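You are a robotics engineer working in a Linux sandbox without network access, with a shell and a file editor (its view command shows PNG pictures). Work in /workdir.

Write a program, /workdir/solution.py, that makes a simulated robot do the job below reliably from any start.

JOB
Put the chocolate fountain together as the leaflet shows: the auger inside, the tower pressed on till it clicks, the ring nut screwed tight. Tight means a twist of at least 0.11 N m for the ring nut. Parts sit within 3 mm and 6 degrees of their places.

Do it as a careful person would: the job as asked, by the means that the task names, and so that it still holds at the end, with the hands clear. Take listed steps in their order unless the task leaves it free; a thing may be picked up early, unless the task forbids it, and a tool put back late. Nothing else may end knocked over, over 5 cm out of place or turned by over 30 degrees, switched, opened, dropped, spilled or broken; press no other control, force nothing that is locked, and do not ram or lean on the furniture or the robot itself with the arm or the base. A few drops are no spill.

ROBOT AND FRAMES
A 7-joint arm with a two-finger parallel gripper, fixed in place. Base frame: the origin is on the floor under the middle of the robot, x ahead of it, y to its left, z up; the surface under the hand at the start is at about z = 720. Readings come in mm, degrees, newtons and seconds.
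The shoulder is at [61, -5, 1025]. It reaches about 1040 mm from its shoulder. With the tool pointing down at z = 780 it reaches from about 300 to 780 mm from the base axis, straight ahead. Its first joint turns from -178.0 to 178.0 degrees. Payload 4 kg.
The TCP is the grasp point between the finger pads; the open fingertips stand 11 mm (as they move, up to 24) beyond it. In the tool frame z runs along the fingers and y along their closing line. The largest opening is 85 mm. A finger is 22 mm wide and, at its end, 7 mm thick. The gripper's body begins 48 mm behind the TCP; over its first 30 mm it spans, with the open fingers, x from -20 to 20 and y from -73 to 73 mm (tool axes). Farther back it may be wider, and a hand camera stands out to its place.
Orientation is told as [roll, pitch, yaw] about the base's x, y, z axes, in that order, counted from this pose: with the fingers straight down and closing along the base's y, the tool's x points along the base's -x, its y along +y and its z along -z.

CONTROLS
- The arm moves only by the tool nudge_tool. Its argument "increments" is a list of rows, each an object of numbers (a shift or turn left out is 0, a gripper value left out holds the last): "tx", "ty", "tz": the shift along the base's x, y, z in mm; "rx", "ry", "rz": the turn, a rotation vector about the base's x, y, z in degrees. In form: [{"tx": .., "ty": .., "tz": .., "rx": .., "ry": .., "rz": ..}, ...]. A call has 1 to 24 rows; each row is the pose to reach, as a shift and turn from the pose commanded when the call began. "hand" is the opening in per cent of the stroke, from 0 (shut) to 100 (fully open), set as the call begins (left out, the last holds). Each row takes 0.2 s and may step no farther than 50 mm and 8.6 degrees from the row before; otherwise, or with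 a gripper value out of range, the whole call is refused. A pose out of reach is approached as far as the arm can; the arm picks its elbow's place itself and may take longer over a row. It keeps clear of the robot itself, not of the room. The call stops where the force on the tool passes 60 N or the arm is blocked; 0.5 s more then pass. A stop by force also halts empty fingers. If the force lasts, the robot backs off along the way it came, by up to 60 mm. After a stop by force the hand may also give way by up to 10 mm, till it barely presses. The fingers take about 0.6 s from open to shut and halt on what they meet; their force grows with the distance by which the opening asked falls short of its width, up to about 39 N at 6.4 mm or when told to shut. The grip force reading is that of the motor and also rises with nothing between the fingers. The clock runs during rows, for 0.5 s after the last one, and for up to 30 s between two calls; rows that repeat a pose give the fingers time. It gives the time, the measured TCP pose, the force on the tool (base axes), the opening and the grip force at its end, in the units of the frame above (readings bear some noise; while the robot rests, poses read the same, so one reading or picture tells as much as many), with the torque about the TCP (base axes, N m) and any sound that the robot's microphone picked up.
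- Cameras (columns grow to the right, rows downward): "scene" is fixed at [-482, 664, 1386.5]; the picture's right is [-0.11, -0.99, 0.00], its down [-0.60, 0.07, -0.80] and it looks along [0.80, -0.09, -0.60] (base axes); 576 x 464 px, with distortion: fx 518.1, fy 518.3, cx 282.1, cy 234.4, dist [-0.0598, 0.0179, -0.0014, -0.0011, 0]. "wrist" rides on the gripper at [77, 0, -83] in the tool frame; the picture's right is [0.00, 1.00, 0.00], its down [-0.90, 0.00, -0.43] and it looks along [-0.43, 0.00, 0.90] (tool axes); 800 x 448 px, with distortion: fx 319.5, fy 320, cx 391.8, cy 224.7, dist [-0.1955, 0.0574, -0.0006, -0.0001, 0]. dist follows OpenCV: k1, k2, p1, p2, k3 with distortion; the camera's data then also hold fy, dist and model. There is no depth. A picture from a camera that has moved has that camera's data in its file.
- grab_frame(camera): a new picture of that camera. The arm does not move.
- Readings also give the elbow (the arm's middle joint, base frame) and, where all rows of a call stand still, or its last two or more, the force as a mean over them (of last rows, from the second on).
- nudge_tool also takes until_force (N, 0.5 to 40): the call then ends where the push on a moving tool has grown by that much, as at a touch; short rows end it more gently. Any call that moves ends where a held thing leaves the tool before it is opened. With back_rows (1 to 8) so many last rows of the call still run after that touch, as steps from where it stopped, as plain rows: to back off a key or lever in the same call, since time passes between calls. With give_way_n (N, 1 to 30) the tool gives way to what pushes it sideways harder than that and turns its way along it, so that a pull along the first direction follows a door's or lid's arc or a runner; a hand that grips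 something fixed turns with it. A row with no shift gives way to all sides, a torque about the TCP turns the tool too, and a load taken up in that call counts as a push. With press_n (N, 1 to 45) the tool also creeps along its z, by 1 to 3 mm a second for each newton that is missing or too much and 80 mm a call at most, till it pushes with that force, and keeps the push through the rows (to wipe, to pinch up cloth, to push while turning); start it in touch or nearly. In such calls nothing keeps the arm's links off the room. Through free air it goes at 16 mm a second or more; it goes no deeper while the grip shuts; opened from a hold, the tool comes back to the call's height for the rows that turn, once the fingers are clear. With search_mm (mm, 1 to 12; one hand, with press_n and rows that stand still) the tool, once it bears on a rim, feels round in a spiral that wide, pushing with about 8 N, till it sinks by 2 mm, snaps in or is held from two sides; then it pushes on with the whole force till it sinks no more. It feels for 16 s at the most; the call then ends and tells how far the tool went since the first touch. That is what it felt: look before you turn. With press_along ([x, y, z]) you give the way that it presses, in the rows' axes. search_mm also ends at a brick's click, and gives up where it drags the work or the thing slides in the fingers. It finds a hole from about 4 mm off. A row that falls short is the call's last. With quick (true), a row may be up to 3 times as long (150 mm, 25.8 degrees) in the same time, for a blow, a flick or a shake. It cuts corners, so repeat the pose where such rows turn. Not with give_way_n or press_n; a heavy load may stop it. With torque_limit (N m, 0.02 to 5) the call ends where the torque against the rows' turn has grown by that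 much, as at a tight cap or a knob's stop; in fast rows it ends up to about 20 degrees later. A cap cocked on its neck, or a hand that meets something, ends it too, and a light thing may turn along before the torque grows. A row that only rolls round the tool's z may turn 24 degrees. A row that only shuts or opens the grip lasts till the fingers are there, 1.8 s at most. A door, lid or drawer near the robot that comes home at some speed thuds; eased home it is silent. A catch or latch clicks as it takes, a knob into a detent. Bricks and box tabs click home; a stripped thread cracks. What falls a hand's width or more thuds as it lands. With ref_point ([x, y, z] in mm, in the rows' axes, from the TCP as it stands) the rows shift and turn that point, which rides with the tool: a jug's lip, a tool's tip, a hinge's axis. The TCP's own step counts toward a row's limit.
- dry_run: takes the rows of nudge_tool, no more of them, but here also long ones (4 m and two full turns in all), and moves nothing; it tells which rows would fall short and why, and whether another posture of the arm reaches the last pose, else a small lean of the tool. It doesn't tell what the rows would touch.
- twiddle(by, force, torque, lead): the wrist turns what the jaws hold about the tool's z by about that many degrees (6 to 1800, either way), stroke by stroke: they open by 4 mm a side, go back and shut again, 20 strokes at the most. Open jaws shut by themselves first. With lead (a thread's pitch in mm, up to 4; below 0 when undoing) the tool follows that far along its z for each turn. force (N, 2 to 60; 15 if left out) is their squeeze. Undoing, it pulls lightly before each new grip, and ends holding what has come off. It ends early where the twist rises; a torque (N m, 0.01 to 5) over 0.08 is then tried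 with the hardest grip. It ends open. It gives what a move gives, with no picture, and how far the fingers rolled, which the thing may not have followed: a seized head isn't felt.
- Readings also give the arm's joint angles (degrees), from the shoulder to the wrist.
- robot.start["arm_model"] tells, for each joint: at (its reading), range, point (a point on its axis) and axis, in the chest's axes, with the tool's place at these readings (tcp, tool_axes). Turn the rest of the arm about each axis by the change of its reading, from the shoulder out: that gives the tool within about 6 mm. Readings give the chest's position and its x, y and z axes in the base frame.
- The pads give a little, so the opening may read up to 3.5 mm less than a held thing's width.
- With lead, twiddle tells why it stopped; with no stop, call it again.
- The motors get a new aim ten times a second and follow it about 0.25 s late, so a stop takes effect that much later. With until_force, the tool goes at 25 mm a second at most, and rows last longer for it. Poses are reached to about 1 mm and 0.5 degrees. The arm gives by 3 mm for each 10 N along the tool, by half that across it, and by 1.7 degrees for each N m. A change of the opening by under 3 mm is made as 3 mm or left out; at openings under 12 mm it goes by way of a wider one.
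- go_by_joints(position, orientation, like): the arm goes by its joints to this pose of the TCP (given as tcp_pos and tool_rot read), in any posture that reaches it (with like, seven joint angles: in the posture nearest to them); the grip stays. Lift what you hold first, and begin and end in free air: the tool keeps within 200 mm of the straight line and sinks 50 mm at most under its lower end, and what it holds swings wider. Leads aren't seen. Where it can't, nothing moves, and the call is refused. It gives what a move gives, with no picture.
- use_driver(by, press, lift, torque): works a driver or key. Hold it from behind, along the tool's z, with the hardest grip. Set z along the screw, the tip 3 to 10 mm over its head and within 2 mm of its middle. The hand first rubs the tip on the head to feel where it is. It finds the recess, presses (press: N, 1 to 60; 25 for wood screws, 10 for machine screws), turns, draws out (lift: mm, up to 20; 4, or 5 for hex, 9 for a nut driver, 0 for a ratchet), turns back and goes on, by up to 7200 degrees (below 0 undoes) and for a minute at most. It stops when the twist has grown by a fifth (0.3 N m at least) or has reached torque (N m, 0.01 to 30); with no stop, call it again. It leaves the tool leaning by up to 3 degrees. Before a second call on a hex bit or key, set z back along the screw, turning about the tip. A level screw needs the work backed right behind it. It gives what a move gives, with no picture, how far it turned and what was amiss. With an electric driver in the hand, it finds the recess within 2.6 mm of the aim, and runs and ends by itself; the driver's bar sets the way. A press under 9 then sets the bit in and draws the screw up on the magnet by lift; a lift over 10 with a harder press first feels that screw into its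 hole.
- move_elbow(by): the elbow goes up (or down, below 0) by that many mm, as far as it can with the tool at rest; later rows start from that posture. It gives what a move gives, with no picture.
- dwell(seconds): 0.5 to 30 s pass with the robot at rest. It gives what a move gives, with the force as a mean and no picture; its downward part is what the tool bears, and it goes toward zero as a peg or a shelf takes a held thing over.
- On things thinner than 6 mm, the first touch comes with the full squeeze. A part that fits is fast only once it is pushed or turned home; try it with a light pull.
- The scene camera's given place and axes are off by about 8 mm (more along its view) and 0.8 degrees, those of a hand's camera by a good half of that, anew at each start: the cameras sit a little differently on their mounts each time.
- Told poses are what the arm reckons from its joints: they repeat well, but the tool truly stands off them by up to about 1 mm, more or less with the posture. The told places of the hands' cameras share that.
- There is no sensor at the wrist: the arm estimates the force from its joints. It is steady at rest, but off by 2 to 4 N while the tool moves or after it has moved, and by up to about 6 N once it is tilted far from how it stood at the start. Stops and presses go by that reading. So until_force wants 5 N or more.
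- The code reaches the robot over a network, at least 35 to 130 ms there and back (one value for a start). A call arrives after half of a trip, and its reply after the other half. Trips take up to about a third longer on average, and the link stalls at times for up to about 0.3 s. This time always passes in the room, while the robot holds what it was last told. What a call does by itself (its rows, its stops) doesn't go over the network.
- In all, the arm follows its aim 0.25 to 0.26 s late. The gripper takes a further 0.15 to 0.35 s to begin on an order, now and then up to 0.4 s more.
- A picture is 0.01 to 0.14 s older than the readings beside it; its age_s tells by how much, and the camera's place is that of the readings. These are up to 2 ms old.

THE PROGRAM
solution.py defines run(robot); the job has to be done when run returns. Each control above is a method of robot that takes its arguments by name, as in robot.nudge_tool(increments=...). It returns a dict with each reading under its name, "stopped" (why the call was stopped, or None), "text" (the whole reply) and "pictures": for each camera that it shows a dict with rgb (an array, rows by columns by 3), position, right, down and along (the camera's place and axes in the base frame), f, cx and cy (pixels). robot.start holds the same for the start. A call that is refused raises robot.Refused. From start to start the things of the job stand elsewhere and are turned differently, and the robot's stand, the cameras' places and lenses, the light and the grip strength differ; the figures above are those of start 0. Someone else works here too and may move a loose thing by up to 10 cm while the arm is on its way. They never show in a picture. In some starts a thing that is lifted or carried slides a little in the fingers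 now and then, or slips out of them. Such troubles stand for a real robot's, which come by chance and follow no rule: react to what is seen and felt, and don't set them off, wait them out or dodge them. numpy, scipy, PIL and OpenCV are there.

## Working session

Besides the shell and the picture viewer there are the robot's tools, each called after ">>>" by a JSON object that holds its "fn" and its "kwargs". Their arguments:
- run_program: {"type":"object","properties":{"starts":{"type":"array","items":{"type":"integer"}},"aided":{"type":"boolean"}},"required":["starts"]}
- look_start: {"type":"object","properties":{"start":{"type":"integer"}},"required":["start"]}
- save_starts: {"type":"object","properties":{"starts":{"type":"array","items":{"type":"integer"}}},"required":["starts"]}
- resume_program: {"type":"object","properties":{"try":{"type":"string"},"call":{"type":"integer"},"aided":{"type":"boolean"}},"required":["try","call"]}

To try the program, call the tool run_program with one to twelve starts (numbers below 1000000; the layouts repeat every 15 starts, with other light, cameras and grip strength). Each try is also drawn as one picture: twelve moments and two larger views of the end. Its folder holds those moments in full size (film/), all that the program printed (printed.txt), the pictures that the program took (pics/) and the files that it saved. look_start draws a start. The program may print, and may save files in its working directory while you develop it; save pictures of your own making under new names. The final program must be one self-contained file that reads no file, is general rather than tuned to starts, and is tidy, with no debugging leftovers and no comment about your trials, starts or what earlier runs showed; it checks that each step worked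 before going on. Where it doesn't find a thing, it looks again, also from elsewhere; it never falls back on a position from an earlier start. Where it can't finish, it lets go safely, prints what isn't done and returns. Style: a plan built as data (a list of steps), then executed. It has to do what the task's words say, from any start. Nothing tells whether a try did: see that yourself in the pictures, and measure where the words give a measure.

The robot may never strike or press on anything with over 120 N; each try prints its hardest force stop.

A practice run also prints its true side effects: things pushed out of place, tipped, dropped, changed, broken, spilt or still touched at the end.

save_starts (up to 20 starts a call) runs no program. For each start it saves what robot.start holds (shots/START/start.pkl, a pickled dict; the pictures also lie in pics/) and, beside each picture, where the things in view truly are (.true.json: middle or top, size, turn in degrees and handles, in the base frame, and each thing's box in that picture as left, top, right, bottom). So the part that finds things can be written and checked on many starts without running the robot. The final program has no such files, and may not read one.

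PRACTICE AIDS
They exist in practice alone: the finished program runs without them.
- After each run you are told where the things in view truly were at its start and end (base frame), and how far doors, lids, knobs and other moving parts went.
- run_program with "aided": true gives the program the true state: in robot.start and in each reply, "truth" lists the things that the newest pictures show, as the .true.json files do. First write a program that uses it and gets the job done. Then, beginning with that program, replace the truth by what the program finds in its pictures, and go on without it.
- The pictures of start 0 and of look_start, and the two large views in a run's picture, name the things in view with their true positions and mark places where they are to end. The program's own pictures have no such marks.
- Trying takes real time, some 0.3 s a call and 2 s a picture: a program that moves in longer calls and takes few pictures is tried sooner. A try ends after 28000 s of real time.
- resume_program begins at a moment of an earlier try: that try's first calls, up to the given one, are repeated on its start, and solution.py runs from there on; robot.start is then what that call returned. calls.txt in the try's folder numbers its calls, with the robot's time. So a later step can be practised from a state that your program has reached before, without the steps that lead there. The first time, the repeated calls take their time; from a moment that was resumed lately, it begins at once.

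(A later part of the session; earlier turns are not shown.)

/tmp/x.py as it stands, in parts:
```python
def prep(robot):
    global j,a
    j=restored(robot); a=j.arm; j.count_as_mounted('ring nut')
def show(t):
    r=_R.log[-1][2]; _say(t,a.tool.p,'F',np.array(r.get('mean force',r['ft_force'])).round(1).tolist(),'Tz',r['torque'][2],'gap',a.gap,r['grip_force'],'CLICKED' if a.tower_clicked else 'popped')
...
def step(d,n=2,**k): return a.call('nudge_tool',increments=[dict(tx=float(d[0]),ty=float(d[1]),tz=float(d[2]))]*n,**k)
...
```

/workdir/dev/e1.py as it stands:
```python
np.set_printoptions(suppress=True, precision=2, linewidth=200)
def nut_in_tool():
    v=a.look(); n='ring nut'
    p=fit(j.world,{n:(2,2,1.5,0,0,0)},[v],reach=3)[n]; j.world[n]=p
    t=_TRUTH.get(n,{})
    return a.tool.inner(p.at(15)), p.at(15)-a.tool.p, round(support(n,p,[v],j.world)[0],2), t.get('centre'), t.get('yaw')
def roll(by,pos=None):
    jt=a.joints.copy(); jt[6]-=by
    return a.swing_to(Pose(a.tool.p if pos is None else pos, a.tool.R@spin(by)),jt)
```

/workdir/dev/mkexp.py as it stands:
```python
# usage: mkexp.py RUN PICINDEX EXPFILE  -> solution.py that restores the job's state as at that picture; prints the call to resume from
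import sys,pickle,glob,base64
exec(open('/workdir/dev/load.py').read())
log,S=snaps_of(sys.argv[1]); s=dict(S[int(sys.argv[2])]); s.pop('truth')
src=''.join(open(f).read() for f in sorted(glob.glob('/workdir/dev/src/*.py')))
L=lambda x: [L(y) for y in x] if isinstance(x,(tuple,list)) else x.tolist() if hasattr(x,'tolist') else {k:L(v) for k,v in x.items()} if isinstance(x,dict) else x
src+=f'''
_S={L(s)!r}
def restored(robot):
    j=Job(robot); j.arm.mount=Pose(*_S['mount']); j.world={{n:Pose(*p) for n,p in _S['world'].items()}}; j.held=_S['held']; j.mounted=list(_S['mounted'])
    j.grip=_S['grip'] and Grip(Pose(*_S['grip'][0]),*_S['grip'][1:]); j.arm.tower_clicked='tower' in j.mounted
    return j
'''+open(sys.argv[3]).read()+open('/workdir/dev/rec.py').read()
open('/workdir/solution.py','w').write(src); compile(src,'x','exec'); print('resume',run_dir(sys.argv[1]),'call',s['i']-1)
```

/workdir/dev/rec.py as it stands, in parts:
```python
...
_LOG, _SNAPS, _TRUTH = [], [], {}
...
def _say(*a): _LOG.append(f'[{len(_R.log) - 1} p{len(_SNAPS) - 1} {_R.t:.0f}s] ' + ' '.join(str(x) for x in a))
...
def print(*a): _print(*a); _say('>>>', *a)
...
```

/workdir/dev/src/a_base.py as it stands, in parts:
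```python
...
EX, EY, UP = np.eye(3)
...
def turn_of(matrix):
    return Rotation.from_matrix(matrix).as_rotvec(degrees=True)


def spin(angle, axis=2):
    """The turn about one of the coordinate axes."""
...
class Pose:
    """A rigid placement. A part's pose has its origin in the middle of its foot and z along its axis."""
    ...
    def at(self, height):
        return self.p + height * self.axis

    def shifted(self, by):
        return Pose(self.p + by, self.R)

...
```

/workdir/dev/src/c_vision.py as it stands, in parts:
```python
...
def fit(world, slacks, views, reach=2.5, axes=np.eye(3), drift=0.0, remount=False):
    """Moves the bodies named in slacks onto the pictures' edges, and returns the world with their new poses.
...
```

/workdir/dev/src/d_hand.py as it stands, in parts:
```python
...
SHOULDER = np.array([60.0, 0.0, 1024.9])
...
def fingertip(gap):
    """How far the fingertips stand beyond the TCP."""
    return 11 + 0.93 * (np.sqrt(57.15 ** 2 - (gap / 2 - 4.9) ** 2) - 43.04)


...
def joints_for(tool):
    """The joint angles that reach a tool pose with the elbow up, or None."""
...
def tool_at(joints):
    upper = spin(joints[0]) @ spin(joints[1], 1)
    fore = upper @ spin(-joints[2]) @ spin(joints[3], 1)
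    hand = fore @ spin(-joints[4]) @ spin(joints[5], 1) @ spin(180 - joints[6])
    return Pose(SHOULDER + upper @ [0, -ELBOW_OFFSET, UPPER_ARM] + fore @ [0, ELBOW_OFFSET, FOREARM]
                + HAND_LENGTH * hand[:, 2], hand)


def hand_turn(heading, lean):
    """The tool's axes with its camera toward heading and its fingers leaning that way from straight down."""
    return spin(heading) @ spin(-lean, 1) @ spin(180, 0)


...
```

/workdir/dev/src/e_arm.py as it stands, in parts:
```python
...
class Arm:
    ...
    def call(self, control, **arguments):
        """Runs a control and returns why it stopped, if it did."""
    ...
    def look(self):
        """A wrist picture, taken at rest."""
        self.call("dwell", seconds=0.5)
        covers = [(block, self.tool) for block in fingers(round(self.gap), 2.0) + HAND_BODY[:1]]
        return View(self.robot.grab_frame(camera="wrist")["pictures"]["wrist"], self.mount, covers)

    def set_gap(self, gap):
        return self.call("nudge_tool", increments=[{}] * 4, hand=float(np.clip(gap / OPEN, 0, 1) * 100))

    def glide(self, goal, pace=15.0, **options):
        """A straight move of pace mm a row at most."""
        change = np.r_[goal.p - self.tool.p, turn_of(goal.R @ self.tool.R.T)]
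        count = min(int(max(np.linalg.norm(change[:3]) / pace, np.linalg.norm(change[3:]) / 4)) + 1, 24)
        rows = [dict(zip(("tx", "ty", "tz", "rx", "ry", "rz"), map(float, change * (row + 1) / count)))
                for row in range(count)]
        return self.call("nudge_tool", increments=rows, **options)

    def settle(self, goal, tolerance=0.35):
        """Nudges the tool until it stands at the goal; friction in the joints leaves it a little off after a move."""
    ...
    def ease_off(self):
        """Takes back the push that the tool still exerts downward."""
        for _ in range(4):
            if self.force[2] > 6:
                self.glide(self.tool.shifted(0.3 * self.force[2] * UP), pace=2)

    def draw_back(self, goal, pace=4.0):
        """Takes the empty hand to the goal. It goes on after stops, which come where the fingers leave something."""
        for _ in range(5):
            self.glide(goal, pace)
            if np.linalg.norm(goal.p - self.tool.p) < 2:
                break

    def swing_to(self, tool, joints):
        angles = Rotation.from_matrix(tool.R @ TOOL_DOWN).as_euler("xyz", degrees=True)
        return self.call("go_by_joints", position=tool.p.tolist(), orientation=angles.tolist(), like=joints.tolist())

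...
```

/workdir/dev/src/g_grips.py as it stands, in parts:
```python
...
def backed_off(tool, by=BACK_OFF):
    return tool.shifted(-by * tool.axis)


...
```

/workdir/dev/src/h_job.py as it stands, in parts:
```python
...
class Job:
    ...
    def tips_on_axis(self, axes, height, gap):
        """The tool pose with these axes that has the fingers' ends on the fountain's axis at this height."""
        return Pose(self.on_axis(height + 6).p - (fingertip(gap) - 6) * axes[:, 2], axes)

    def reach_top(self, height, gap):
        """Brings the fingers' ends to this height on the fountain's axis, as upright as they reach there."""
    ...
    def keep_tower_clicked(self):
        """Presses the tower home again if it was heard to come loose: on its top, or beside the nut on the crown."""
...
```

>>> {"fn": "resume_program", "kwargs": {"try": "027_start35", "call": 347, "aided": true}}

```text
start 35: the program ran to its end; ended at 621 s after 43 calls; force stops 0; side effects: none; picture: runs/028_start35/film.png
truly, at the start (base frame, mm): crown middle [436.0, 473.0, 731.0], turned -171.0 degrees; fountain bowl middle [621.0, 379.0, 745.0], turned -13.0 degrees; auger middle [620.0, 20.0, 787.0], turned -90.0 degrees; large tier middle [408.0, -83.0, 739.0], turned -85.0 degrees; medium tier middle [445.0, 290.0, 739.0], turned -90.0 degrees; small tier middle [436.0, 97.0, 739.0], turned -21.0 degrees; fountain tower middle [556.0, -118.0, 748.0], turned 9.0 degrees; ring nut middle [590.0, -30.0, 737.0], turned 169.0 degrees; fountain base middle [575.0, 170.0, 763.0], turned -90.0 degrees; chocolate fountain kit board middle [530.0, 170.0, 730.0], turned -90.0 degrees
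truly, at the end (base frame, mm): crown middle [576.0, 170.0, 912.0], turned 158.0 degrees; fountain bowl middle [576.0, 170.0, 797.0], turned -56.0 degrees; auger middle [575.0, 170.0, 847.0], turned -70.0 degrees; large tier middle [575.0, 170.0, 834.0], turned -25.0 degrees; medium tier middle [575.0, 170.0, 860.0], turned 30.0 degrees; small tier middle [575.0, 170.0, 886.0], turned 119.0 degrees; fountain tower middle [575.0, 170.0, 854.0], turned 123.0 degrees; ring nut middle [575.0, 170.0, 927.0], turned -172.0 degrees; fountain base middle [575.0, 170.0, 763.0], turned -90.0 degrees; chocolate fountain kit board middle [530.0, 170.0, 730.0], turned -90.0 degrees; chocolate fountain leaflet middle [871.0, 163.0, 853.0], turned -95.0 degrees
```

```bash
cd /workdir; cat runs/028_start35/log.txt | cut -c1-250
```

```text
[7 p0 564s] goal [575.44 172.   943.88] [18.45 36.31  0.   74.29  0.   69.4  45.  ]
[9 p1 566s] [575.6 171.5 943.9] [17.9 36.3 -0.6 74.2  0.3 69.4 44.9] [-0.09 -0.48 11.78] [ -0.47   0.13 -11.78] 0.73 [575.0, 170.0, 927.0] -172.0
[12 p2 571s] -60 4.1s [575.8 171.  944. ] [ 17.   36.3  -2.2  74.4   1.5  69.2 103.9] [ 0.82  0.29 11.61] [ -0.17   0.82 -11.62] 0.81 [575.0, 170.0, 927.0] -172.0
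[15 p3 576s] 60 4.2s [575.7 170.8 943.9] [17.2 36.2 -1.9 74.4  1.5 69.2 43.8] [ 0.45 -0.7  11.09] [ -0.39   0.68 -11.09] 0.72 [575.0, 170.0, 927.0] -172.0
[18 p4 581s] 60 4.2s [575.9 170.6 943.5] [ 17.5  36.3  -1.2  74.4   0.7  69.3 -15.5] [-1.13 -0.91 11.38] [ -1.16   0.86 -11.38] 0.78 [575.0, 170.0, 927.0] -172.0
[21 p5 586s] 60 4.1s [575.8 170.4 943.5] [ 17.4  36.2  -1.2  74.6   0.6  69.  -75.3] [-1.75  0.21 11.1 ] [ -1.09   1.39 -11.09] 0.79 [575.0, 170.0, 927.0] -172.0
[24 p6 591s] -60 4.2s [575.5 170.4 943. ] [ 17.2  36.2  -1.4  74.7   0.6  68.9 -15.5] [-0.99 -1.04 11.04] [ -1.     1.05 -11.04] 0.78 [575.0, 170.0, 927.0] -172.0
[27 p7 597s] -60 4.1s [575.2 170.7 943.2] [16.6 36.2 -2.7 74.7  1.6 68.9 43.7] [ 0.68 -0.4  10.63] [ -0.02   0.82 -10.63] 0.73 [575.0, 170.0, 927.0] -172.0
[30 p8 602s] fix 60 [575.  170.9 943.1] [ 17.3  36.1  -1.5  74.8   0.8  68.8 -15.9] [-0.21 -0.54 10.88] [ -0.2    0.57 -10.87] 0.75 [575.0, 170.0, 927.0] -172.0
[33 p9 607s] fix 60 [575.1 170.4 942.5] [ 17.7  36.   -0.8  75.    0.4  68.6 -75.5] [-1.68 -0.37  9.97] [-0.55  1.65 -9.97] 0.78 [575.0, 170.0, 927.0] -172.0
[36 p10 612s] fix -60 [575.7 171.1 943.5] [ 17.3  36.2  -1.5  74.6   0.9  69.  -15.9] [-0.8  -0.41 10.85] [ -0.79   0.39 -10.85] 0.77 [575.0, 170.0, 927.0] -172.0
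[39 p11 617s] fix -60 [575.  170.8 943.1] [16.8 36.1 -2.5 74.8  1.6 68.8 43.5] [ 0.77 -0.23 10.71] [  0.2   0.8 -10.7] 0.72 [575.0, 170.0, 927.0] -172.0
[40 p11 618s] nudge 24 [574.7 170.4 942.9] [ 27.1  36.3  16.1  75.4 -10.2  69.5  28.3]
[41 p11 619s] nudge 24 [575.5 170.4 943.1] [ 36.7  38.5  34.1  75.8 -21.9  71.8  13.2]
[42 p11 620s] nudge -24 [574.8 170.2 942.7] [27.3 36.3 16.  75.6 -9.8 69.2 28.2]
[43 p11 621s] nudge -24 [575.7 170.5 943.1] [16.9 36.3 -2.4 74.4  1.6 69.2 43.8]
[43 p11 621s] CPU 5 s
```

```bash
cd /workdir; export OMP_NUM_THREADS=1 OPENBLAS_NUM_THREADS=1; cat dev/e0.py dev/e1.py > /tmp/x.py; cat >> /tmp/x.py <<'E'
def yaw():
    a.look(); t=_TRUTH.get('ring nut',{}); u=_TRUTH.get('tower',{}); return t.get('yaw'),t.get('centre'),u.get('yaw')
def run(robot):
    prep(robot)
    np.set_printoptions(precision=1)
    _say([ (q['range']) for q in _R._r.start.get('arm_model',{}).get('joints',[])])
    tool=j.reach_top(197,50)
    A=tool@Pose(R=spin(-15)); B=tool@Pose(R=spin(105))
    for k,g in enumerate((40,39.6,39.6,39.2,39.2,38.8,38.8,38)):
        a.swing_to(A,joints_for(A)); a.set_gap(44); a.set_gap(g); show(f'shut {g}')
        a.swing_to(B,joints_for(B)); show('rolled')
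        a.set_gap(46); _say('   ',a.gap,a.tower_clicked,yaw())
        if not a.tower_clicked:
            j.keep_tower_clicked(); j.reach_top(197,50)
E
python3 dev/mkexp.py 027_start35 58 /tmp/x.py
```

```text
resume /workdir/runs/027_start35 call 347
```

>>> {"fn": "resume_program", "kwargs": {"try": "027_start35", "call": 347, "aided": true}}

```text
start 35: the program ran to its end; ended at 761 s after 107 calls; force stops 0; side effects: none; picture: runs/029_start35/film.png
truly, at the start (base frame, mm): crown middle [436.0, 473.0, 731.0], turned -171.0 degrees; fountain bowl middle [621.0, 379.0, 745.0], turned -13.0 degrees; auger middle [620.0, 20.0, 787.0], turned -90.0 degrees; large tier middle [408.0, -83.0, 739.0], turned -85.0 degrees; medium tier middle [445.0, 290.0, 739.0], turned -90.0 degrees; small tier middle [436.0, 97.0, 739.0], turned -21.0 degrees; fountain tower middle [556.0, -118.0, 748.0], turned 9.0 degrees; ring nut middle [590.0, -30.0, 737.0], turned 169.0 degrees; fountain base middle [575.0, 170.0, 763.0], turned -90.0 degrees; chocolate fountain kit board middle [530.0, 170.0, 730.0], turned -90.0 degrees
truly, at the end (base frame, mm): crown middle [575.0, 170.0, 912.0], turned 147.0 degrees; fountain bowl middle [575.0, 170.0, 797.0], turned -56.0 degrees; auger middle [575.0, 170.0, 847.0], turned -70.0 degrees; large tier middle [575.0, 170.0, 833.0], turned -38.0 degrees; medium tier middle [575.0, 170.0, 859.0], turned 18.0 degrees; small tier middle [576.0, 170.0, 885.0], turned 108.0 degrees; fountain tower middle [575.0, 170.0, 854.0], turned 112.0 degrees; ring nut middle [575.0, 170.0, 924.0], turned -52.0 degrees; fountain base middle [575.0, 170.0, 763.0], turned -90.0 degrees; chocolate fountain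 kit board middle [530.0, 170.0, 730.0], turned -90.0 degrees; chocolate fountain leaflet middle [871.0, 163.0, 853.0], turned -95.0 degrees
Traceback (most recent call last):
  File "solution.py", line 1640, in run
    try: _run(_R)
         ~~~~^^^^
  File "solution.py", line 1581, in run
    j.keep_tower_clicked(); j.reach_top(197,50)
    ~~~~~~~~~~~~~~~~~~~~^^
  File "solution.py", line 1430, in keep_tower_clicked
    raise Trouble("the tower does not click")
<run_path>.Trouble: the tower does not click
```

```bash
cd /workdir; cat runs/029_start35/log.txt | cut -c1-200
```

```text
[0 p-1 0s] []
[10 p0 569s] shut 40 [575.3 171.4 945. ] F [-1.0, 0.3, -1.8] Tz -0.13 gap 40.4 0.1 CLICKED
[11 p0 576s] rolled [575.1 171.2 944.9] F [-2.1, -2.4, -2.0] Tz -0.08 gap 40.4 1.1 CLICKED
[14 p1 579s]     46.4 True (103.0, [575.0, 170.0, 927.0], 123.0)
[17 p1 588s] shut 39.6 [575.8 172.  944.8] F [0.4, 0.6, -1.7] Tz -0.06 gap 39.6 1.2 CLICKED
[18 p1 595s] go_by_joints heard pop |  [575.3, 171.9, 944.7] [-0.6, -0.6, -1.0] 40.0 
[18 p1 595s] rolled [575.3 171.9 944.7] F [-0.6, -0.6, -1.0] Tz -0.01 gap 40.0 1.6 popped
[19 p1 597s] nudge_tool heard snap |  [575.3, 171.9, 944.7] [-1.2, 0.1, -1.3] 45.6 
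[21 p2 598s]     45.6 True (-18.0, [574.0, 170.0, 927.0], 120.0)
[24 p2 608s] shut 39.6 [575.3 171.4 944.9] F [-1.6, 0.0, -1.9] Tz -0.07 gap 40.0 0.1 CLICKED
[25 p2 615s] go_by_joints heard pop |  [575.8, 171.8, 944.8] [-1.1, -1.0, -2.3] 40.0 
[25 p2 615s] rolled [575.8 171.8 944.8] F [-1.1, -1.0, -2.3] Tz -0.09 gap 40.0 0.6 popped
[26 p2 616s] nudge_tool heard snap |  [576.0, 172.1, 945.0] [-0.7, -0.8, -2.5] 46.0 
[28 p3 617s]     46.0 True (-95.0, [574.0, 170.0, 926.0], 120.0)
[31 p3 628s] shut 39.2 [575.2 172.1 945.2] F [-2.2, -1.5, -0.8] Tz -0.12 gap 39.6 2.1 CLICKED
[32 p3 634s] go_by_joints heard pop |  [575.0, 172.5, 945.0] [-0.6, -1.6, -1.6] 39.3 
[32 p3 634s] rolled [575.  172.5 945. ] F [-0.6, -1.6, -1.6] Tz -0.09 gap 39.3 1.6 popped
[35 p4 637s]     46.4 False (158.0, [574.0, 170.0, 925.0], 119.0)
[44 p5 655s] nudge_tool heard None | stopped in row 7: TOUCH [574.9, 171.6, 939.1] [-0.7, -0.4, 0.3] 46.4 
[45 p5 658s] nudge_tool heard snap |  [576.2, 172.1, 940.2] [-1.3, -0.7, 10.8] 40.4 
[60 p6 678s] shut 39.2 [575.4 171.8 944.7] F [-0.9, 0.2, -1.5] Tz -0.13 gap 39.6 0.9 CLICKED
[61 p6 685s] go_by_joints heard pop |  [575.7, 172.1, 944.9] [-0.5, -2.2, -3.0] 40.0 
[61 p6 685s] rolled [575.7 172.1 944.9] F [-0.5, -2.2, -3.0] Tz -0.02 gap 40.0 1.1 popped
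[64 p7 688s]     46.0 False (50.0, [574.0, 170.0, 924.0], 114.0)
[73 p8 706s] nudge_tool heard None | stopped in row 8: TOUCH [574.5, 172.0, 939.2] [-1.4, -1.7, -0.7] 46.0 
[74 p8 708s] nudge_tool heard snap |  [575.4, 172.1, 939.8] [-3.8, -2.1, 13.7] 42.8 
[77 p8 711s] nudge_tool heard None | stopped in row 3: the held thing left the tool [574.0, 171.9, 944.8] [-0.8, -1.7, -0.1] 46.0 
[89 p9 728s] shut 38.8 [575.5 171.6 945.1] F [0.1, 0.3, -1.0] Tz -0.13 gap 40.0 3.5 CLICKED
[90 p9 735s] go_by_joints heard pop |  [575.8, 172.1, 945.0] [-1.9, -1.2, -2.0] 39.3 
[90 p9 735s] rolled [575.8 172.1 945. ] F [-1.9, -1.2, -2.0] Tz -0.15 gap 39.3 1.6 popped
[93 p10 738s]     46.0 False (-52.0, [575.0, 170.0, 924.0], 111.0)
[102 p11 755s] nudge_tool heard None | stopped in row 8: TOUCH [574.1, 172.6, 939.3] [-1.5, -0.4, -1.3] 46.4 
[103 p11 757s] nudge_tool heard snap |  [575.1, 172.7, 939.8] [-2.2, -0.5, 12.3] 43.6 
[106 p11 760s] nudge_tool heard pop | stopped in row 4: the held thing left the tool [574.0, 172.7, 949.0] [0.0, -1.4, -3.4] 45.2 
[107 p11 762s] >>> Traceback (most recent call last):
  File "solution.py", line 1640, in run
    try: _run(_R)
         ~~~~^^^^
  File "solution.py", line 1581, in run
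    j.keep_tower_clicked(); j.reach_top(197,50)
    ~~~~~~~~~~~~~~~~~~~~^^
  File "solution.py", line 1430, in keep_tower_clicked
    raise Trouble("the tower does not click")
<run_path>.Trouble: the tower does not click

[107 p11 762s] CPU 9 s
```

```bash
cd /workdir; export OMP_NUM_THREADS=1 OPENBLAS_NUM_THREADS=1; cat >> dev/e1.py <<'E'
def yaw():
    a.look(); t=_TRUTH.get('ring nut',{}); u=_TRUTH.get('tower',{}); return t.get('yaw'),t.get('centre'),u.get('yaw')
E
cat dev/e0.py dev/e1.py > /tmp/x.py; cat >> /tmp/x.py <<'E'
def run(robot):
    prep(robot)
    np.set_printoptions(precision=1)
    tool=j.reach_top(197,50)
    for k in range(14):
        A=tool.shifted(2*UP); a.swing_to(A,joints_for(A)); a.glide(tool,pace=1); p=a.tool.p
        s=a.call('twiddle',by=90,force=2.5,torque=0.2,lead=4) or ''
        _say('    dp',a.tool.p-p,a.tower_clicked,yaw())
        if a.gap<48: a.set_gap(52)
        if 'torque' in s: break
        if not a.tower_clicked:
            a.draw_back(backed_off(a.tool,30)); j.keep_tower_clicked(); j.reach_top(197,50)
E
python3 dev/mkexp.py 027_start35 58 /tmp/x.py
```

```text
resume /workdir/runs/027_start35 call 347
```

>>> {"fn": "resume_program", "kwargs": {"try": "027_start35", "call": 347, "aided": true}}

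```text
start 35: the program ran to its end; ended at 646 s after 45 calls; force stops 0; side effects: none; picture: runs/030_start35/film.png
truly, at the start (base frame, mm): crown middle [436.0, 473.0, 731.0], turned -171.0 degrees; fountain bowl middle [621.0, 379.0, 745.0], turned -13.0 degrees; auger middle [620.0, 20.0, 787.0], turned -90.0 degrees; large tier middle [408.0, -83.0, 739.0], turned -85.0 degrees; medium tier middle [445.0, 290.0, 739.0], turned -90.0 degrees; small tier middle [436.0, 97.0, 739.0], turned -21.0 degrees; fountain tower middle [556.0, -118.0, 748.0], turned 9.0 degrees; ring nut middle [590.0, -30.0, 737.0], turned 169.0 degrees; fountain base middle [575.0, 170.0, 763.0], turned -90.0 degrees; chocolate fountain kit board middle [530.0, 170.0, 730.0], turned -90.0 degrees
truly, at the end (base frame, mm): crown middle [576.0, 170.0, 912.0], turned 155.0 degrees; fountain bowl middle [575.0, 170.0, 797.0], turned -56.0 degrees; auger middle [575.0, 170.0, 847.0], turned -70.0 degrees; large tier middle [575.0, 170.0, 833.0], turned -29.0 degrees; medium tier middle [575.0, 170.0, 859.0], turned 26.0 degrees; small tier middle [575.0, 171.0, 885.0], turned 116.0 degrees; fountain tower middle [575.0, 170.0, 854.0], turned 119.0 degrees; ring nut middle [575.0, 170.0, 925.0], turned -123.0 degrees; fountain base middle [575.0, 170.0, 763.0], turned -90.0 degrees; chocolate fountain kit board middle [530.0, 170.0, 730.0], turned -90.0 degrees; chocolate fountain leaflet middle [871.0, 163.0, 853.0], turned -95.0 degrees
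Traceback (most recent call last):
  File "solution.py", line 1640, in run
    try: _run(_R)
         ~~~~^^^^
  File "solution.py", line 1581, in run
    a.draw_back(backed_off(a.tool,30)); j.keep_tower_clicked(); j.reach_top(197,50)
                                        ~~~~~~~~~~~~~~~~~~~~^^
  File "solution.py", line 1430, in keep_tower_clicked
    raise Trouble("the tower does not click")
<run_path>.Trouble: the tower does not click
```

```bash
cd /workdir; cat runs/030_start35/log.txt | cut -c1-150
```

```text
[10 p0 574s] twiddle heard None |  [576.6, 170.8, 944.6] [-0.9, 1.1, -1.6] 58.8 90.0
[12 p1 575s]     dp [ 1.4 -0.9 -0.2] True (98.0, [575.0, 171.0, 927.0], 123.0)
[15 p1 589s] twiddle heard None |  [575.2, 171.6, 944.4] [-2.0, -0.4, -0.7] 58.8 90.0
[17 p2 590s]     dp [ 0.2 -0.2 -1.2] True (8.0, [575.0, 170.0, 926.0], 120.0)
[20 p2 605s] twiddle heard None |  [575.4, 171.5, 944.3] [-0.9, -0.9, -2.5] 58.8 90.0
[22 p3 606s]     dp [-0.5 -1.1 -0.5] True (-82.0, [574.0, 170.0, 926.0], 120.0)
[25 p3 617s] twiddle heard pop | it has come off its thread and is still held [575.5, 171.3, 945.4] [0.3, -0.1, -2.3] 40.0 41.0
[27 p4 618s]     dp [-0.1 -0.7 -0.2] False (-123.0, [574.0, 170.0, 926.0], 120.0)
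[38 p5 636s] nudge_tool heard None | stopped in row 8: TOUCH [574.3, 172.4, 939.1] [-0.4, -1.3, -0.3] 45.6 
[40 p5 640s] nudge_tool heard snap |  [575.8, 172.1, 939.6] [-5.0, -2.5, 22.0] 43.9 
[44 p5 644s] nudge_tool heard pop | stopped in row 3: the held thing left the tool [573.4, 171.9, 944.8] [-1.3, -0.6, -2.9] 44.9 
[45 p5 646s] >>> Traceback (most recent call last):
  File "solution.py", line 1640, in run
    try: _run(_R)
         ~~~~^^^^
  File "solution.py", line 1581, in run
    a.draw_back(backed_off(a.tool,30)); j.keep_tower_clicked(); j.reach_top(197,50)
                                        ~~~~~~~~~~~~~~~~~~~~^^
  File "solution.py", line 1430, in keep_tower_clicked
    raise Trouble("the tower does not click")
<run_path>.Trouble: the tower does not click

[45 p5 646s] CPU 4 s
```

```bash
cd /workdir; export OMP_NUM_THREADS=1 OPENBLAS_NUM_THREADS=1; cat >> dev/e1.py <<'E'
def unclick(tool,k):
    for d in (1.5,2.5,3.5,5):
        a.set_gap(44); a.set_gap(38.5); step(spin(100*k)@[d,0,0]); s1=a.tower_clicked; step(-spin(100*k)@[d,0,0]); a.set_gap(50); _say('  pushed',d,s1,a.tower_clicked)
        if not a.tower_clicked: break
    a.draw_back(backed_off(a.tool,30))
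E
cat dev/e0.py dev/e1.py > /tmp/x.py; cat >> /tmp/x.py <<'E'
def run(robot):
    prep(robot)
    np.set_printoptions(precision=1)
    for k in range(6):
        if a.tower_clicked: unclick(j.reach_top(197,50),k)
        tool=j.reach_top(216,2); a.settle(tool,0.5)
        a.glide(tool.shifted(-19*UP),pace=1.5,until_force=5); show('touch, tip at %.1f'%(a.tool.at(fingertip(2))[2]-j.world['base'].p[2]))
        for f in (12,22,26,32):
            if not a.tower_clicked: a.call("nudge_tool", increments=[{}] * 6, press_n=f, press_along=[0, 0, -1]); show(f'press {f}')
        a.ease_off(); a.draw_back(tool.shifted(15*UP)); show('left')
E
python3 dev/mkexp.py 027_start35 58 /tmp/x.py
```

```text
resume /workdir/runs/027_start35 call 347
```

>>> {"fn": "resume_program", "kwargs": {"try": "027_start35", "call": 347}}

```text
start 35: the program ran to its end; ended at 840 s after 199 calls; force stops 0; side effects: none; picture: runs/031_start35/film.png
truly, at the start (base frame, mm): crown middle [436.0, 473.0, 731.0], turned -171.0 degrees; fountain bowl middle [621.0, 379.0, 745.0], turned -13.0 degrees; auger middle [620.0, 20.0, 787.0], turned -90.0 degrees; large tier middle [408.0, -83.0, 739.0], turned -85.0 degrees; medium tier middle [445.0, 290.0, 739.0], turned -90.0 degrees; small tier middle [436.0, 97.0, 739.0], turned -21.0 degrees; fountain tower middle [556.0, -118.0, 748.0], turned 9.0 degrees; ring nut middle [590.0, -30.0, 737.0], turned 169.0 degrees; fountain base middle [575.0, 170.0, 763.0], turned -90.0 degrees; chocolate fountain kit board middle [530.0, 170.0, 730.0], turned -90.0 degrees
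truly, at the end (base frame, mm): crown middle [576.0, 170.0, 912.0], turned 159.0 degrees; fountain bowl middle [576.0, 170.0, 797.0], turned -56.0 degrees; auger middle [575.0, 170.0, 847.0], turned -70.0 degrees; large tier middle [575.0, 171.0, 833.0], turned -24.0 degrees; medium tier middle [575.0, 170.0, 859.0], turned 31.0 degrees; small tier middle [575.0, 170.0, 885.0], turned 120.0 degrees; fountain tower middle [575.0, 171.0, 854.0], turned 124.0 degrees; ring nut middle [575.0, 171.0, 927.0], turned -172.0 degrees; fountain base middle [575.0, 170.0, 763.0], turned -90.0 degrees; chocolate fountain kit board middle [530.0, 170.0, 730.0], turned -90.0 degrees; chocolate fountain leaflet middle [871.0, 163.0, 853.0], turned -95.0 degrees
```

```bash
cd /workdir; grep -v "heard" runs/031_start35/log.txt | cut -c1-150
```

```text
[12 p0 572s]   pushed 1.5 False True
[17 p0 580s]   pushed 2.5 False True
[22 p0 587s]   pushed 3.5 False True
[27 p0 595s]   pushed 5 False False
[38 p1 611s] touch, tip at 200.3 [575.  171.3 951.5] F [-1.7, -0.7, 0.8] Tz -0.03 gap 0.0 7.7 popped
[39 p1 613s] press 12 [575.7 171.8 945.8] F [-3.8, -1.1, 8.0] Tz -0.01 gap 0.0 0.3 popped
[40 p1 616s] press 22 [575.7 170.4 945.3] F [-5.4, -3.0, 20.2] Tz -0.04 gap 0.0 4.1 CLICKED
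[44 p1 622s] left [575.3 171.5 982.5] F [-2.5, 0.2, -1.2] Tz -0.16 gap 2.0 0.1 CLICKED
[57 p2 640s]   pushed 1.5 False False
[67 p3 655s] touch, tip at 200.7 [575.7 172.  951.7] F [0.1, -0.2, -0.5] Tz -0.04 gap 1.2 0.1 popped
[68 p3 656s] press 12 [576.3 172.8 951.3] F [-1.2, -0.8, 9.9] Tz -0.22 gap 0.0 24.8 popped
[69 p3 658s] press 22 [576.7 173.1 951.2] F [-4.1, -2.2, 20.4] Tz -0.19 gap 0.0 25.4 CLICKED
[74 p3 664s] left [574.9 172.2 982. ] F [-1.0, 0.0, -0.7] Tz 0.0 gap 2.0 0.1 CLICKED
[87 p4 682s]   pushed 1.5 False False
[97 p5 698s] touch, tip at 200.7 [576.1 172.5 951.7] F [-1.1, 0.1, 0.2] Tz -0.05 gap 1.2 0.0 popped
[98 p5 699s] press 12 [576.4 173.6 951.3] F [-2.4, 0.3, 9.8] Tz 0.06 gap 0.0 25.1 popped
[99 p5 701s] press 22 [577.1 173.9 951.3] F [-4.8, -0.0, 20.6] Tz 0.07 gap 0.0 24.8 CLICKED
[104 p5 707s] left [574.7 172.4 982.1] F [-0.7, 0.4, -0.5] Tz -0.05 gap 2.0 0.1 CLICKED
[117 p6 724s]   pushed 1.5 True True
[122 p6 732s]   pushed 2.5 False False
[134 p7 749s] touch, tip at 200.1 [575.3 171.7 951.4] F [-0.2, -2.9, -1.9] Tz -0.23 gap 0.0 0.0 popped
[135 p7 750s] press 12 [575.6 172.  951. ] F [-2.4, -3.7, 10.2] Tz -0.17 gap 0.0 24.9 CLICKED
[139 p7 755s] left [575.2 172.  981.9] F [-1.3, -0.4, -2.8] Tz -0.15 gap 2.0 0.0 CLICKED
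[152 p8 773s]   pushed 1.5 False False
[162 p9 788s] touch, tip at 200.7 [576.2 172.1 951.8] F [-0.8, -0.7, -0.1] Tz -0.03 gap 1.2 0.1 popped
[163 p9 789s] press 12 [576.8 172.9 951.3] F [-2.4, -0.2, 9.9] Tz -0.07 gap 0.0 24.5 popped
[164 p9 791s] press 22 [577.2 173.4 951.2] F [-4.7, -0.3, 20.4] Tz -0.14 gap 0.0 24.9 CLICKED
[169 p9 797s] left [575.5 171.7 982.3] F [-0.3, -0.3, -2.2] Tz -0.2 gap 2.0 0.1 CLICKED
[182 p10 815s]   pushed 1.5 False False
[194 p11 832s] touch, tip at 200.3 [575.4 171.4 951.6] F [-0.4, -1.1, -0.7] Tz -0.02 gap 1.2 0.3 popped
[195 p11 834s] press 12 [575.9 170.8 945.3] F [-2.0, -2.3, 8.7] Tz -0.13 gap 0.0 4.1 CLICKED
[199 p11 840s] left [575.1 172.8 982.8] F [-1.5, -0.4, -1.0] Tz -0.26 gap 2.0 0.0 popped
[199 p11 840s] CPU 14 s
```

```bash
cd /workdir; export OMP_NUM_THREADS=1 OPENBLAS_NUM_THREADS=1; cat >> dev/e1.py <<'E'
def st(): return f"{np.round(a.tool.p-j.world['base'].p,1)} F{np.round(a.force).astype(int)} g{a.gap}{' C' if a.tower_clicked else ' p'}"
def reclick(h,gap,depth,opening=None):
    tool=j.reach_top(h,gap); a.settle(tool,0.5); out=[]
    a.glide(tool.shifted(-depth*UP),pace=1.5,until_force=5); out.append(st())
    for f in (12,22,26,32):
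        if not a.tower_clicked: a.call("nudge_tool", increments=[{}] * 6, press_n=f, press_along=[0, 0, -1])
    out.append(f'{f} '+st())
    a.ease_off(); out.append(st())
    if opening: a.set_gap(opening); out.append(st())
    a.draw_back(j.tips_on_axis(tool.R,230,a.gap)); _say('RE',h,gap,' | '.join(out),'=>',a.tower_clicked)
E
cat dev/e0.py dev/e1.py > /tmp/x.py; cat >> /tmp/x.py <<'E'
def run(robot):
    prep(robot)
    np.set_printoptions(precision=1)
    for k in range(15):
        if a.tower_clicked: unclick(j.reach_top(197,50),k)
        reclick(*[(216,6,19),(165,63,16),(197,46,11,54)][k%3])
E
python3 dev/mkexp.py 027_start35 58 /tmp/x.py
```

```text
resume /workdir/runs/027_start35 call 347
```

>>> {"fn": "resume_program", "kwargs": {"try": "027_start35", "call": 347}}

```text
start 35: the program ran to its end; ended at 1172 s after 414 calls; force stops 0; side effects: none; picture: runs/032_start35/film.png
truly, at the start (base frame, mm): crown middle [436.0, 473.0, 731.0], turned -171.0 degrees; fountain bowl middle [621.0, 379.0, 745.0], turned -13.0 degrees; auger middle [620.0, 20.0, 787.0], turned -90.0 degrees; large tier middle [408.0, -83.0, 739.0], turned -85.0 degrees; medium tier middle [445.0, 290.0, 739.0], turned -90.0 degrees; small tier middle [436.0, 97.0, 739.0], turned -21.0 degrees; fountain tower middle [556.0, -118.0, 748.0], turned 9.0 degrees; ring nut middle [590.0, -30.0, 737.0], turned 169.0 degrees; fountain base middle [575.0, 170.0, 763.0], turned -90.0 degrees; chocolate fountain kit board middle [530.0, 170.0, 730.0], turned -90.0 degrees
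truly, at the end (base frame, mm): crown middle [578.0, 171.0, 912.0], turned 162.0 degrees; fountain bowl middle [577.0, 171.0, 797.0], turned -56.0 degrees; auger middle [577.0, 171.0, 847.0], turned -70.0 degrees; large tier middle [577.0, 171.0, 834.0], turned -22.0 degrees; medium tier middle [577.0, 171.0, 860.0], turned 34.0 degrees; small tier middle [577.0, 171.0, 886.0], turned 108.0 degrees; fountain tower middle [577.0, 171.0, 854.0], turned 127.0 degrees; ring nut middle [577.0, 171.0, 927.0], turned -172.0 degrees; fountain base middle [577.0, 171.0, 763.0], turned -90.0 degrees; chocolate fountain kit board middle [531.0, 170.0, 730.0], turned -90.0 degrees; chocolate fountain leaflet middle [871.0, 163.0, 853.0], turned -95.0 degrees
```

```bash
cd /workdir; grep "RE \|>>>" runs/032_start35/log.txt | cut -d']' -f2- | sort -s -k2,2 | sed 's/  */ /g' | cut -c1-250
```

```text
 RE 165 63 [ 0.5 0.5 173.7] F[0 0 0] g63.2 p | 32 [ 1.3 1. 172.3] F[-5 -2 22] g64.7 C | [ -0.4 -0. 168. ] F[-2 0 -2] g72.0 C => True
 RE 165 63 [ 0.4 0.1 174.9] F[-1 0 1] g60.8 p | 32 [ 0.2 -0.4 172.4] F[-5 -3 21] g64.7 C | [ 0.2 -0.9 175.5] F[ 0 -1 -1] g62.8 C => True
 RE 165 63 [ 0.6 -0.1 173.4] F[0 0 1] g63.2 p | 32 [ 0.2 0.3 172.2] F[-5 -1 21] g65.3 C | [ 0.9 0.3 176.1] F[-1 -1 -2] g63.2 C => True
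 RE 165 63 [ 0.8 -0.4 173.4] F[-1 -1 0] g63.2 p | 32 [ 0.4 0.6 172.2] F[-7 -2 22] g64.7 C | [ 0.6 0.7 174.6] F[-1 0 4] g61.2 C => True
 RE 165 63 [ 0.3 -0.1 172.7] F[-1 0 1] g63.6 p | 32 [ 1. -0.2 171.8] F[-7 -2 22] g64.4 C | [ 0.9 0.6 173.3] F[-3 -1 4] g64.4 C => True
 RE 197 46 [ 0.5 0.6 212.3] F[-1 -1 -1] g45.6 p | 32 [ 0.9 0.6 212.4] F[-5 -4 22] g44.9 C | [ 0.5 0.5 212.8] F[-1 -1 5] g42.8 C | [ 0.5 0.4 212.9] F[ 0 -1 -2] g54.3 C => True
 RE 197 46 [ 0.6 -0.1 212.2] F[-1 0 -1] g45.6 p | 32 [ 0.9 0. 212.3] F[-6 -2 23] g44.9 C | [ 0.5 0.4 212.9] F[0 1 4] g42.8 C | [ 0.4 0.4 213.1] F[-1 0 -1] g54.3 C => True
 RE 197 46 [ -0.1 -0.3 212.2] F[-1 0 0] g46.4 p | 32 [ 1.7 -0. 212.5] F[-2 -1 13] g43.2 C | [ 1.8 -0.1 212.7] F[1 0 4] g42.4 C | [ 1.9 -0.1 212.9] F[ 0 0 -1] g54.0 C => True
 RE 197 46 [ -0.7 0.3 212.2] F[-1 0 0] g45.6 p | 32 [ 1.4 0.7 213. ] F[-5 -4 23] g40.0 C | [ 0.5 1.6 212.7] F[-2 0 6] g43.2 C | [ 0.5 1.4 212.9] F[-3 -1 -2] g54.3 C => True
 RE 197 46 [ 0. 0. 212.2] F[-1 -1 -1] g45.6 p | 32 [ 1. 0.1 212.6] F[-5 -1 22] g43.6 C | [ 1.1 0.8 212.9] F[-1 0 4] g42.4 C | [ 1.2 0.8 213.1] F[-1 -1 -2] g54.0 C => True
 RE 216 6 [ 0.4 0. 229.7] F[-1 0 0] g6.4 p | 32 [ 1.4 0.4 229.5] F[-6 -3 31] g6.4 p | [ 0.8 -0.2 229.6] F[0 0 6] g6.4 p => False
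 RE 216 6 [ -0.3 -0. 229.8] F[ 0 -1 -1] g6.0 p | 32 [ 0.7 -0.2 229.5] F[-5 -4 32] g6.0 p | [ 0.5 -0. 229.7] F[ 0 -1 5] g5.6 p => False
 RE 216 6 [ 0.4 -0.3 229.8] F[-1 -2 -1] g6.0 p | 32 [ 2.1 1.5 229.7] F[-5 -3 32] g6.0 p | [ 0.9 0. 229.8] F[ 0 -1 6] g6.0 p => False
 RE 216 6 [ -0.1 -0.1 229.7] F[-2 -1 0] g5.2 p | 32 [ 1.4 1. 229.3] F[-6 -3 32] g5.6 p | [ 0.6 0.3 229.7] F[0 0 6] g5.2 p => False
 RE 216 6 [ 0.4 -0.4 230.1] F[-2 0 0] g6.8 p | 32 [ 1.5 1.1 229.7] F[-6 -3 33] g6.8 p | [ 0.7 0.4 229.8] F[ 0 -1 4] g6.8 p => False
```

```bash
cd /workdir; export OMP_NUM_THREADS=1 OPENBLAS_NUM_THREADS=1; python3 - <<'E'
import pickle,glob
exec(open('dev/load.py').read())
s=pickle.load(open(sorted(glob.glob('shots/*/start.pkl'))[0],'rb'))
print([q['range'] for q in s['arm_model']['joints']] if 'joints' in s['arm_model'] else s['arm_model'])
def jac(q):
    T=tool_at(q); J=[]
    for i in range(7):
        d=q.copy(); d[i]+=.01; U=tool_at(d); J.append(np.r_[U.p-T.p,turn_of(U.R@T.R.T)]/.01)
    return np.array(J).T
for r in (450,520,600,690):
    tool=Pose([r,0,944],hand_turn(0,0)); q=joints_for(tool); out=[]
    for k in range(400):
        J=jac(q); n=np.linalg.svd(J)[2][-1]; n*=np.sign(n[2])
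        if k%25==0:
            dq=np.linalg.pinv(J)@np.r_[0,0,0,tool.axis*90]; el=SHOULDER+spin(q[0])@spin(q[1],1)@[0,0,420]
            print(r,q.round(),'dq/90',dq.round(1),'elbow',el.round())
        T=tool_at(q); q=q+n*1.0+np.linalg.pinv(J)@np.r_[tool.p-T.p,turn_of(tool.R@T.R.T)]
        if abs(q[5])>122: break
E
```

```text
{'at': [15.4, 15.39, -25.89, 84.09, 6.71, 82.04, 138.56], 'range': [[-175.0, 175.0], [-126.0, 126.0], [-175.0, 175.0], [2.0, 145.0], [-175.0, 175.0], [-117.0, 117.0], [-175.0, 175.0]], 'point': [[60.0, 0.0, -128.4], [61.4, -5.2, 0.0], [116.9, 3.5, 202.8], [166.7, 23.1, 406.4], [317.4, 164.5, 378.3], [395.9, 234.0, 363.7], [395.8, 234.2, 196.2]], 'axis': [[0.0, 0.0, 1.0], [-0.2655, 0.9641, 0.0], [-0.2559, -0.0705, -0.9641], [-0.6448, 0.7555, 0.1159], [-0.7428, -0.6551, 0.1382], [-0.6615, 0.75, 0.0002], [0.0, -0.0002, 1.0]], 'slides': [False, False, False, False, False, False, False], 'tcp': [395.8, 234.2, 54.2], 'tool_axes': [[-1.0, 0.0005, 0.0], [0.0005, 1.0, 0.0002], [0.0, 0.0002, -1.0]]}
450 [  0.  18.   0. 106.   0.  57.  -0.] dq/90 [ 14.   -0.5  18.    0.5  -6.5   0.  -83.2] elbow [ 187.    0. 1425.]
450 [ 14.  18.  18. 106.  -7.  57.   7.] dq/90 [ 14.2   0.9  18.6   0.5  -6.7   0.7 -82.8] elbow [ 184.   31. 1425.]
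450 [ 28.  19.  36. 107. -13.  58.  14.] dq/90 [ 15.    3.   20.9   0.5  -8.6   1.9 -80.7] elbow [ 184.   65. 1421.]
450 [ 40.  23.  54. 107. -22.  61.  23.] dq/90 [ 14.9   7.2  24.3   0.4 -12.5   4.9 -76.3] elbow [ 188.  106. 1411.]
450 [ 48.  30.  71. 107. -31.  66.  34.] dq/90 [ 10.6  13.3  25.2   0.3 -16.4  10.4 -71.9] elbow [ 199.  157. 1389.]
450 [ 53.  40.  85. 107. -41.  74.  45.] dq/90 [  3.3  17.3  21.7   0.1 -15.9  16.  -72.1] elbow [ 222.  213. 1349.]
450 [ 53.  51.  98. 107. -51.  85.  56.] dq/90 [ -2.2  17.   17.2  -0.1 -11.9  18.1 -76.1] elbow [ 257.  260. 1289.]
450 [ 50.  63. 110. 107. -58.  99.  65.] dq/90 [ -5.1  14.5  14.1  -0.1  -8.   17.6 -79.9] elbow [ 301.  287. 1215.]
450 [ 45.  75. 122. 107. -64. 114.  73.] dq/90 [ -6.7  11.7  12.7  -0.2  -5.3  16.3 -82.2] elbow [ 348.  285. 1135.]
520 [ 0. 26.  0. 93.  0. 62. -0.] dq/90 [ 14.5  -0.6  21.3   0.6 -10.6   0.  -80.3] elbow [ 243.    0. 1403.]
520 [12. 26. 18. 93. -9. 62.  8.] dq/90 [ 14.5   1.5  21.6   0.6 -10.8   1.4 -80. ] elbow [ 241.   39. 1402.]
520 [ 24.  28.  36.  94. -18.  64.  17.] dq/90 [ 14.1   4.1  22.8   0.5 -12.2   3.4 -78.6] elbow [ 243.   81. 1394.]
520 [ 34.  33.  53.  94. -28.  68.  26.] dq/90 [ 12.2   7.9  23.7   0.4 -14.4   6.8 -76.6] elbow [ 249.  127. 1378.]
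520 [ 41.  40.  70.  94. -39.  74.  36.] dq/90 [  7.7  11.8  22.3   0.2 -15.4  11.1 -76.2] elbow [ 263.  177. 1347.]
520 [ 45.  49.  85.  94. -50.  83.  45.] dq/90 [  2.2  13.3  18.4   0.1 -13.4  14.  -78.6] elbow [ 287.  224. 1299.]
520 [ 45.  60.  99.  94. -59.  95.  53.] dq/90 [ -1.6  11.7  14.1  -0.   -9.9  13.8 -82.5] elbow [ 319.  257. 1234.]
520 [ 42.  71. 112.  94. -68. 109.  60.] dq/90 [ -3.2   8.4  10.3  -0.1  -6.7  11.3 -85.8] elbow [ 356.  266. 1159.]
600 [ 0. 36.  0. 75.  0. 69.  0.] dq/90 [ 12.4  -0.6  22.    0.6 -13.8   0.  -79.6] elbow [ 306.    0. 1365.]
600 [ 10.  36.  18.  76. -11.  70.   8.] dq/90 [ 12.2   1.7  22.    0.6 -13.8   2.  -79.6] elbow [ 305.   44. 1364.]
600 [ 20.  39.  36.  76. -23.  72.  17.] dq/90 [ 11.    4.3  22.    0.5 -14.3   4.3 -79.3] elbow [ 307.   88. 1353.]
600 [ 28.  43.  53.  76. -34.  77.  26.] dq/90 [  8.5   6.9  21.    0.4 -14.6   7.  -79.7] elbow [ 315.  133. 1331.]
600 [ 33.  50.  70.  77. -46.  84.  34.] dq/90 [  4.7   8.7  18.3   0.2 -13.5   9.3 -81.4] elbow [ 329.  176. 1295.]
600 [ 36.  59.  86.  77. -59.  94.  41.] dq/90 [  1.1   8.2  13.9   0.  -10.7   9.6 -84.5] elbow [ 350.  210. 1244.]
600 [ 36.  68. 101.  77. -70. 105.  46.] dq/90 [ -1.    5.5   8.7  -0.   -6.9   7.2 -87.7] elbow [ 376.  227. 1182.]
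600 [ 33.  77. 116.  77. -82. 118.  49.] dq/90 [ -0.7   1.6   2.7  -0.   -2.3   2.4 -89.8] elbow [ 404.  222. 1117.]
690 [ 0. 49.  0. 49.  0. 82.  0.] dq/90 [  7.   -0.5  18.5   0.5 -14.2   0.  -82.8] elbow [ 378.    0. 1299.]
690 [  7.  50.  18.  50. -14.  82.   7.] dq/90 [  6.8   1.2  18.3   0.5 -13.9   1.7 -83. ] elbow [ 378.   38. 1297.]
690 [ 13.  52.  36.  50. -28.  85.  14.] dq/90 [  5.7   2.7  17.2   0.4 -13.3   3.4 -83.7] elbow [ 380.   76. 1286.]
690 [ 19.  55.  54.  50. -42.  90.  20.] dq/90 [  3.9   3.8  15.    0.3 -12.    4.6 -85.1] elbow [ 387.  111. 1264.]
690 [ 22.  61.  72.  51. -56.  96.  25.] dq/90 [  1.7   3.8  11.3   0.1  -9.5   4.7 -87. ] elbow [ 398.  139. 1231.]
690 [ 24.  67.  89.  51. -71. 104.  29.] dq/90 [  0.2   2.5   6.3   0.   -5.6   3.2 -89. ] elbow [ 413.  157. 1190.]
690 [ 23.  73. 106.  51. -86. 112.  30.] dq/90 [ -0.    0.2   0.4  -0.   -0.4   0.2 -90. ] elbow [ 429.  160. 1145.]
690 [  21.   79.  121.   51. -102.  121.   29.] dq/90 [  1.2  -2.1  -5.9   0.1   6.2  -3.1 -89. ] elbow [ 445.  148. 1102.]
```

```bash
cd /workdir; export OMP_NUM_THREADS=1 OPENBLAS_NUM_THREADS=1; cat >> dev/e1.py <<'E'
def nroll(by,rows,**k):
    w=by*a.tool.axis
    return a.call('nudge_tool',increments=[dict(zip(('rx','ry','rz'),map(float,w*(i+1)/rows))) for i in range(rows)],**k)
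E
cat dev/e0.py dev/e1.py > /tmp/x.py; cat >> /tmp/x.py <<'E'
def run(robot):
    prep(robot)
    tool=j.reach_top(197,56)
    for by,rows,n in ((10,5,10),(-10,5,10),(20,3,6),(-20,3,6),(60,24,2),(-60,24,2),(60,6,2),(-60,6,2)):
        out=[]
        for k in range(n):
            nroll(by,rows); out.append('%.1f,%.1f'%tuple((a.tool.p-tool.p)[:2]))
        _say(by,rows,' '.join(out),a.joints.round())
E
python3 dev/mkexp.py 027_start35 58 /tmp/x.py
```

```text
resume /workdir/runs/027_start35 call 347
```

>>> {"fn": "resume_program", "kwargs": {"try": "027_start35", "call": 347}}

```text
start 35: the program ran to its end; ended at 638 s after 47 calls; force stops 0; side effects: none; picture: runs/033_start35/film.png
truly, at the start (base frame, mm): crown middle [436.0, 473.0, 731.0], turned -171.0 degrees; fountain bowl middle [621.0, 379.0, 745.0], turned -13.0 degrees; auger middle [620.0, 20.0, 787.0], turned -90.0 degrees; large tier middle [408.0, -83.0, 739.0], turned -85.0 degrees; medium tier middle [445.0, 290.0, 739.0], turned -90.0 degrees; small tier middle [436.0, 97.0, 739.0], turned -21.0 degrees; fountain tower middle [556.0, -118.0, 748.0], turned 9.0 degrees; ring nut middle [590.0, -30.0, 737.0], turned 169.0 degrees; fountain base middle [575.0, 170.0, 763.0], turned -90.0 degrees; chocolate fountain kit board middle [530.0, 170.0, 730.0], turned -90.0 degrees
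truly, at the end (base frame, mm): crown middle [576.0, 170.0, 912.0], turned 158.0 degrees; fountain bowl middle [576.0, 170.0, 797.0], turned -56.0 degrees; large tier middle [575.0, 170.0, 834.0], turned -25.0 degrees; medium tier middle [575.0, 170.0, 860.0], turned 30.0 degrees; small tier middle [575.0, 170.0, 886.0], turned 119.0 degrees; fountain tower middle [575.0, 170.0, 854.0], turned 123.0 degrees; ring nut middle [575.0, 170.0, 927.0], turned -172.0 degrees; fountain base middle [575.0, 170.0, 763.0], turned -90.0 degrees; chocolate fountain kit board middle [530.0, 170.0, 730.0], turned -90.0 degrees; chocolate fountain leaflet middle [871.0, 163.0, 853.0], turned -95.0 degrees
```

```bash
cd /workdir; cat runs/033_start35/log.txt | cut -d']' -f2- | cut -c1-250
```

```text
 10 5 0.2,-0.6 0.2,-0.2 0.4,-0.4 0.1,-0.4 -0.4,-0.2 -0.2,-0.3 0.1,-0.4 -0.0,-0.2 -0.2,-0.3 -0.1,-0.5 [ 32.  37.  24.  75. -15.  71. -43.]
 -10 5 0.4,-0.5 -0.1,0.2 -0.2,0.4 0.2,-0.8 -0.0,0.4 -0.2,-0.1 -0.2,0.0 -0.0,0.2 0.3,0.1 0.2,0.1 [18. 36.  0. 74.  0. 70. 45.]
 20 3 -0.2,-0.3 -0.6,-0.1 0.3,-0.1 0.4,0.4 -0.0,0.0 -0.4,0.5 [ 34.  38.  30.  74. -19.  73. -61.]
 -20 3 -0.1,-0.4 0.4,-0.5 -0.3,-0.3 0.7,0.0 0.3,0.1 -0.1,0.4 [19. 36.  1. 74. -0. 70. 46.]
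 60 24 -0.2,-0.4 0.4,0.2 [ 34.  38.  28.  75. -18.  72. -61.]
 -60 24 -0.1,-0.5 0.1,-0.6 [18. 37. -1. 74.  0. 70. 45.]
 60 6 -0.0,0.5 0.3,0.2 [ 34.  38.  29.  74. -18.  72. -62.]
 -60 6 0.4,-0.6 0.2,-0.4 [18. 37. -1. 74.  0. 70. 45.]
 CPU 1 s
```

```bash
cd /workdir; export OMP_NUM_THREADS=1 OPENBLAS_NUM_THREADS=1; cat >> dev/e1.py <<'E'
def nut_xy():
    v=a.look(); n='ring nut'
    p=fit(j.world,{n:(2,2,1.5,0,0,0)},[v],reach=3)[n]; j.world[n]=p; t=_TRUTH.get(n,{})
    return p.at(15), t.get('yaw'), _TRUTH.get('tower',{}).get('yaw')
def mv(d,by=0,rows=3,**k):
    w=np.r_[d,by*a.tool.axis]
    return a.call('nudge_tool',increments=[dict(zip(('tx','ty','tz','rx','ry','rz'),map(float,w*(i+1)/rows))) for i in range(rows)],**k)
Z=np.zeros(3)
E
cat dev/e0.py dev/e1.py > /tmp/x.py; cat >> /tmp/x.py <<'E'
def run(robot):
    prep(robot)
    np.set_printoptions(precision=1)
    tool=j.reach_top(199,48)
    mv(Z,-45,6); P=[a.tool.p]; n1=nut_xy()[0]
    for k in range(6): mv(Z,30,3); P.append(a.tool.p)
    n2=nut_xy()[0]; c=(n1+n2)/2; d=(c-np.mean(P,0))*[1,1,0]; _say('n1',n1,'n2',n2,'tcp',np.mean(P,0),'d',d)
    mv(d,-180,14)
    for k in range(9):
        e0=a.tool.p-c
        a.set_gap(43.5); a.set_gap(39.4); g=(a.gap,_R.log[-1][2]['grip_force'],a.tower_clicked); T0=_R.log[-1][2]['torque'][2]
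        s=mv(-0.8*UP,120,12,torque_limit=0.3); e1=a.tool.p-c; T1=_R.log[-1][2]['torque'][2]; ok=a.tower_clicked
        a.set_gap(48); n=nut_xy()
        _say('S',e0[:2],g,'->',e1[:2],'T',T0,T1,s and s[:40],ok,a.tower_clicked,'nut',n[0]-c,n[1:])
        if not a.tower_clicked or s: break
        mv(Z,-120,8)
E
python3 dev/mkexp.py 027_start35 58 /tmp/x.py
```

```text
resume /workdir/runs/027_start35 call 347
```

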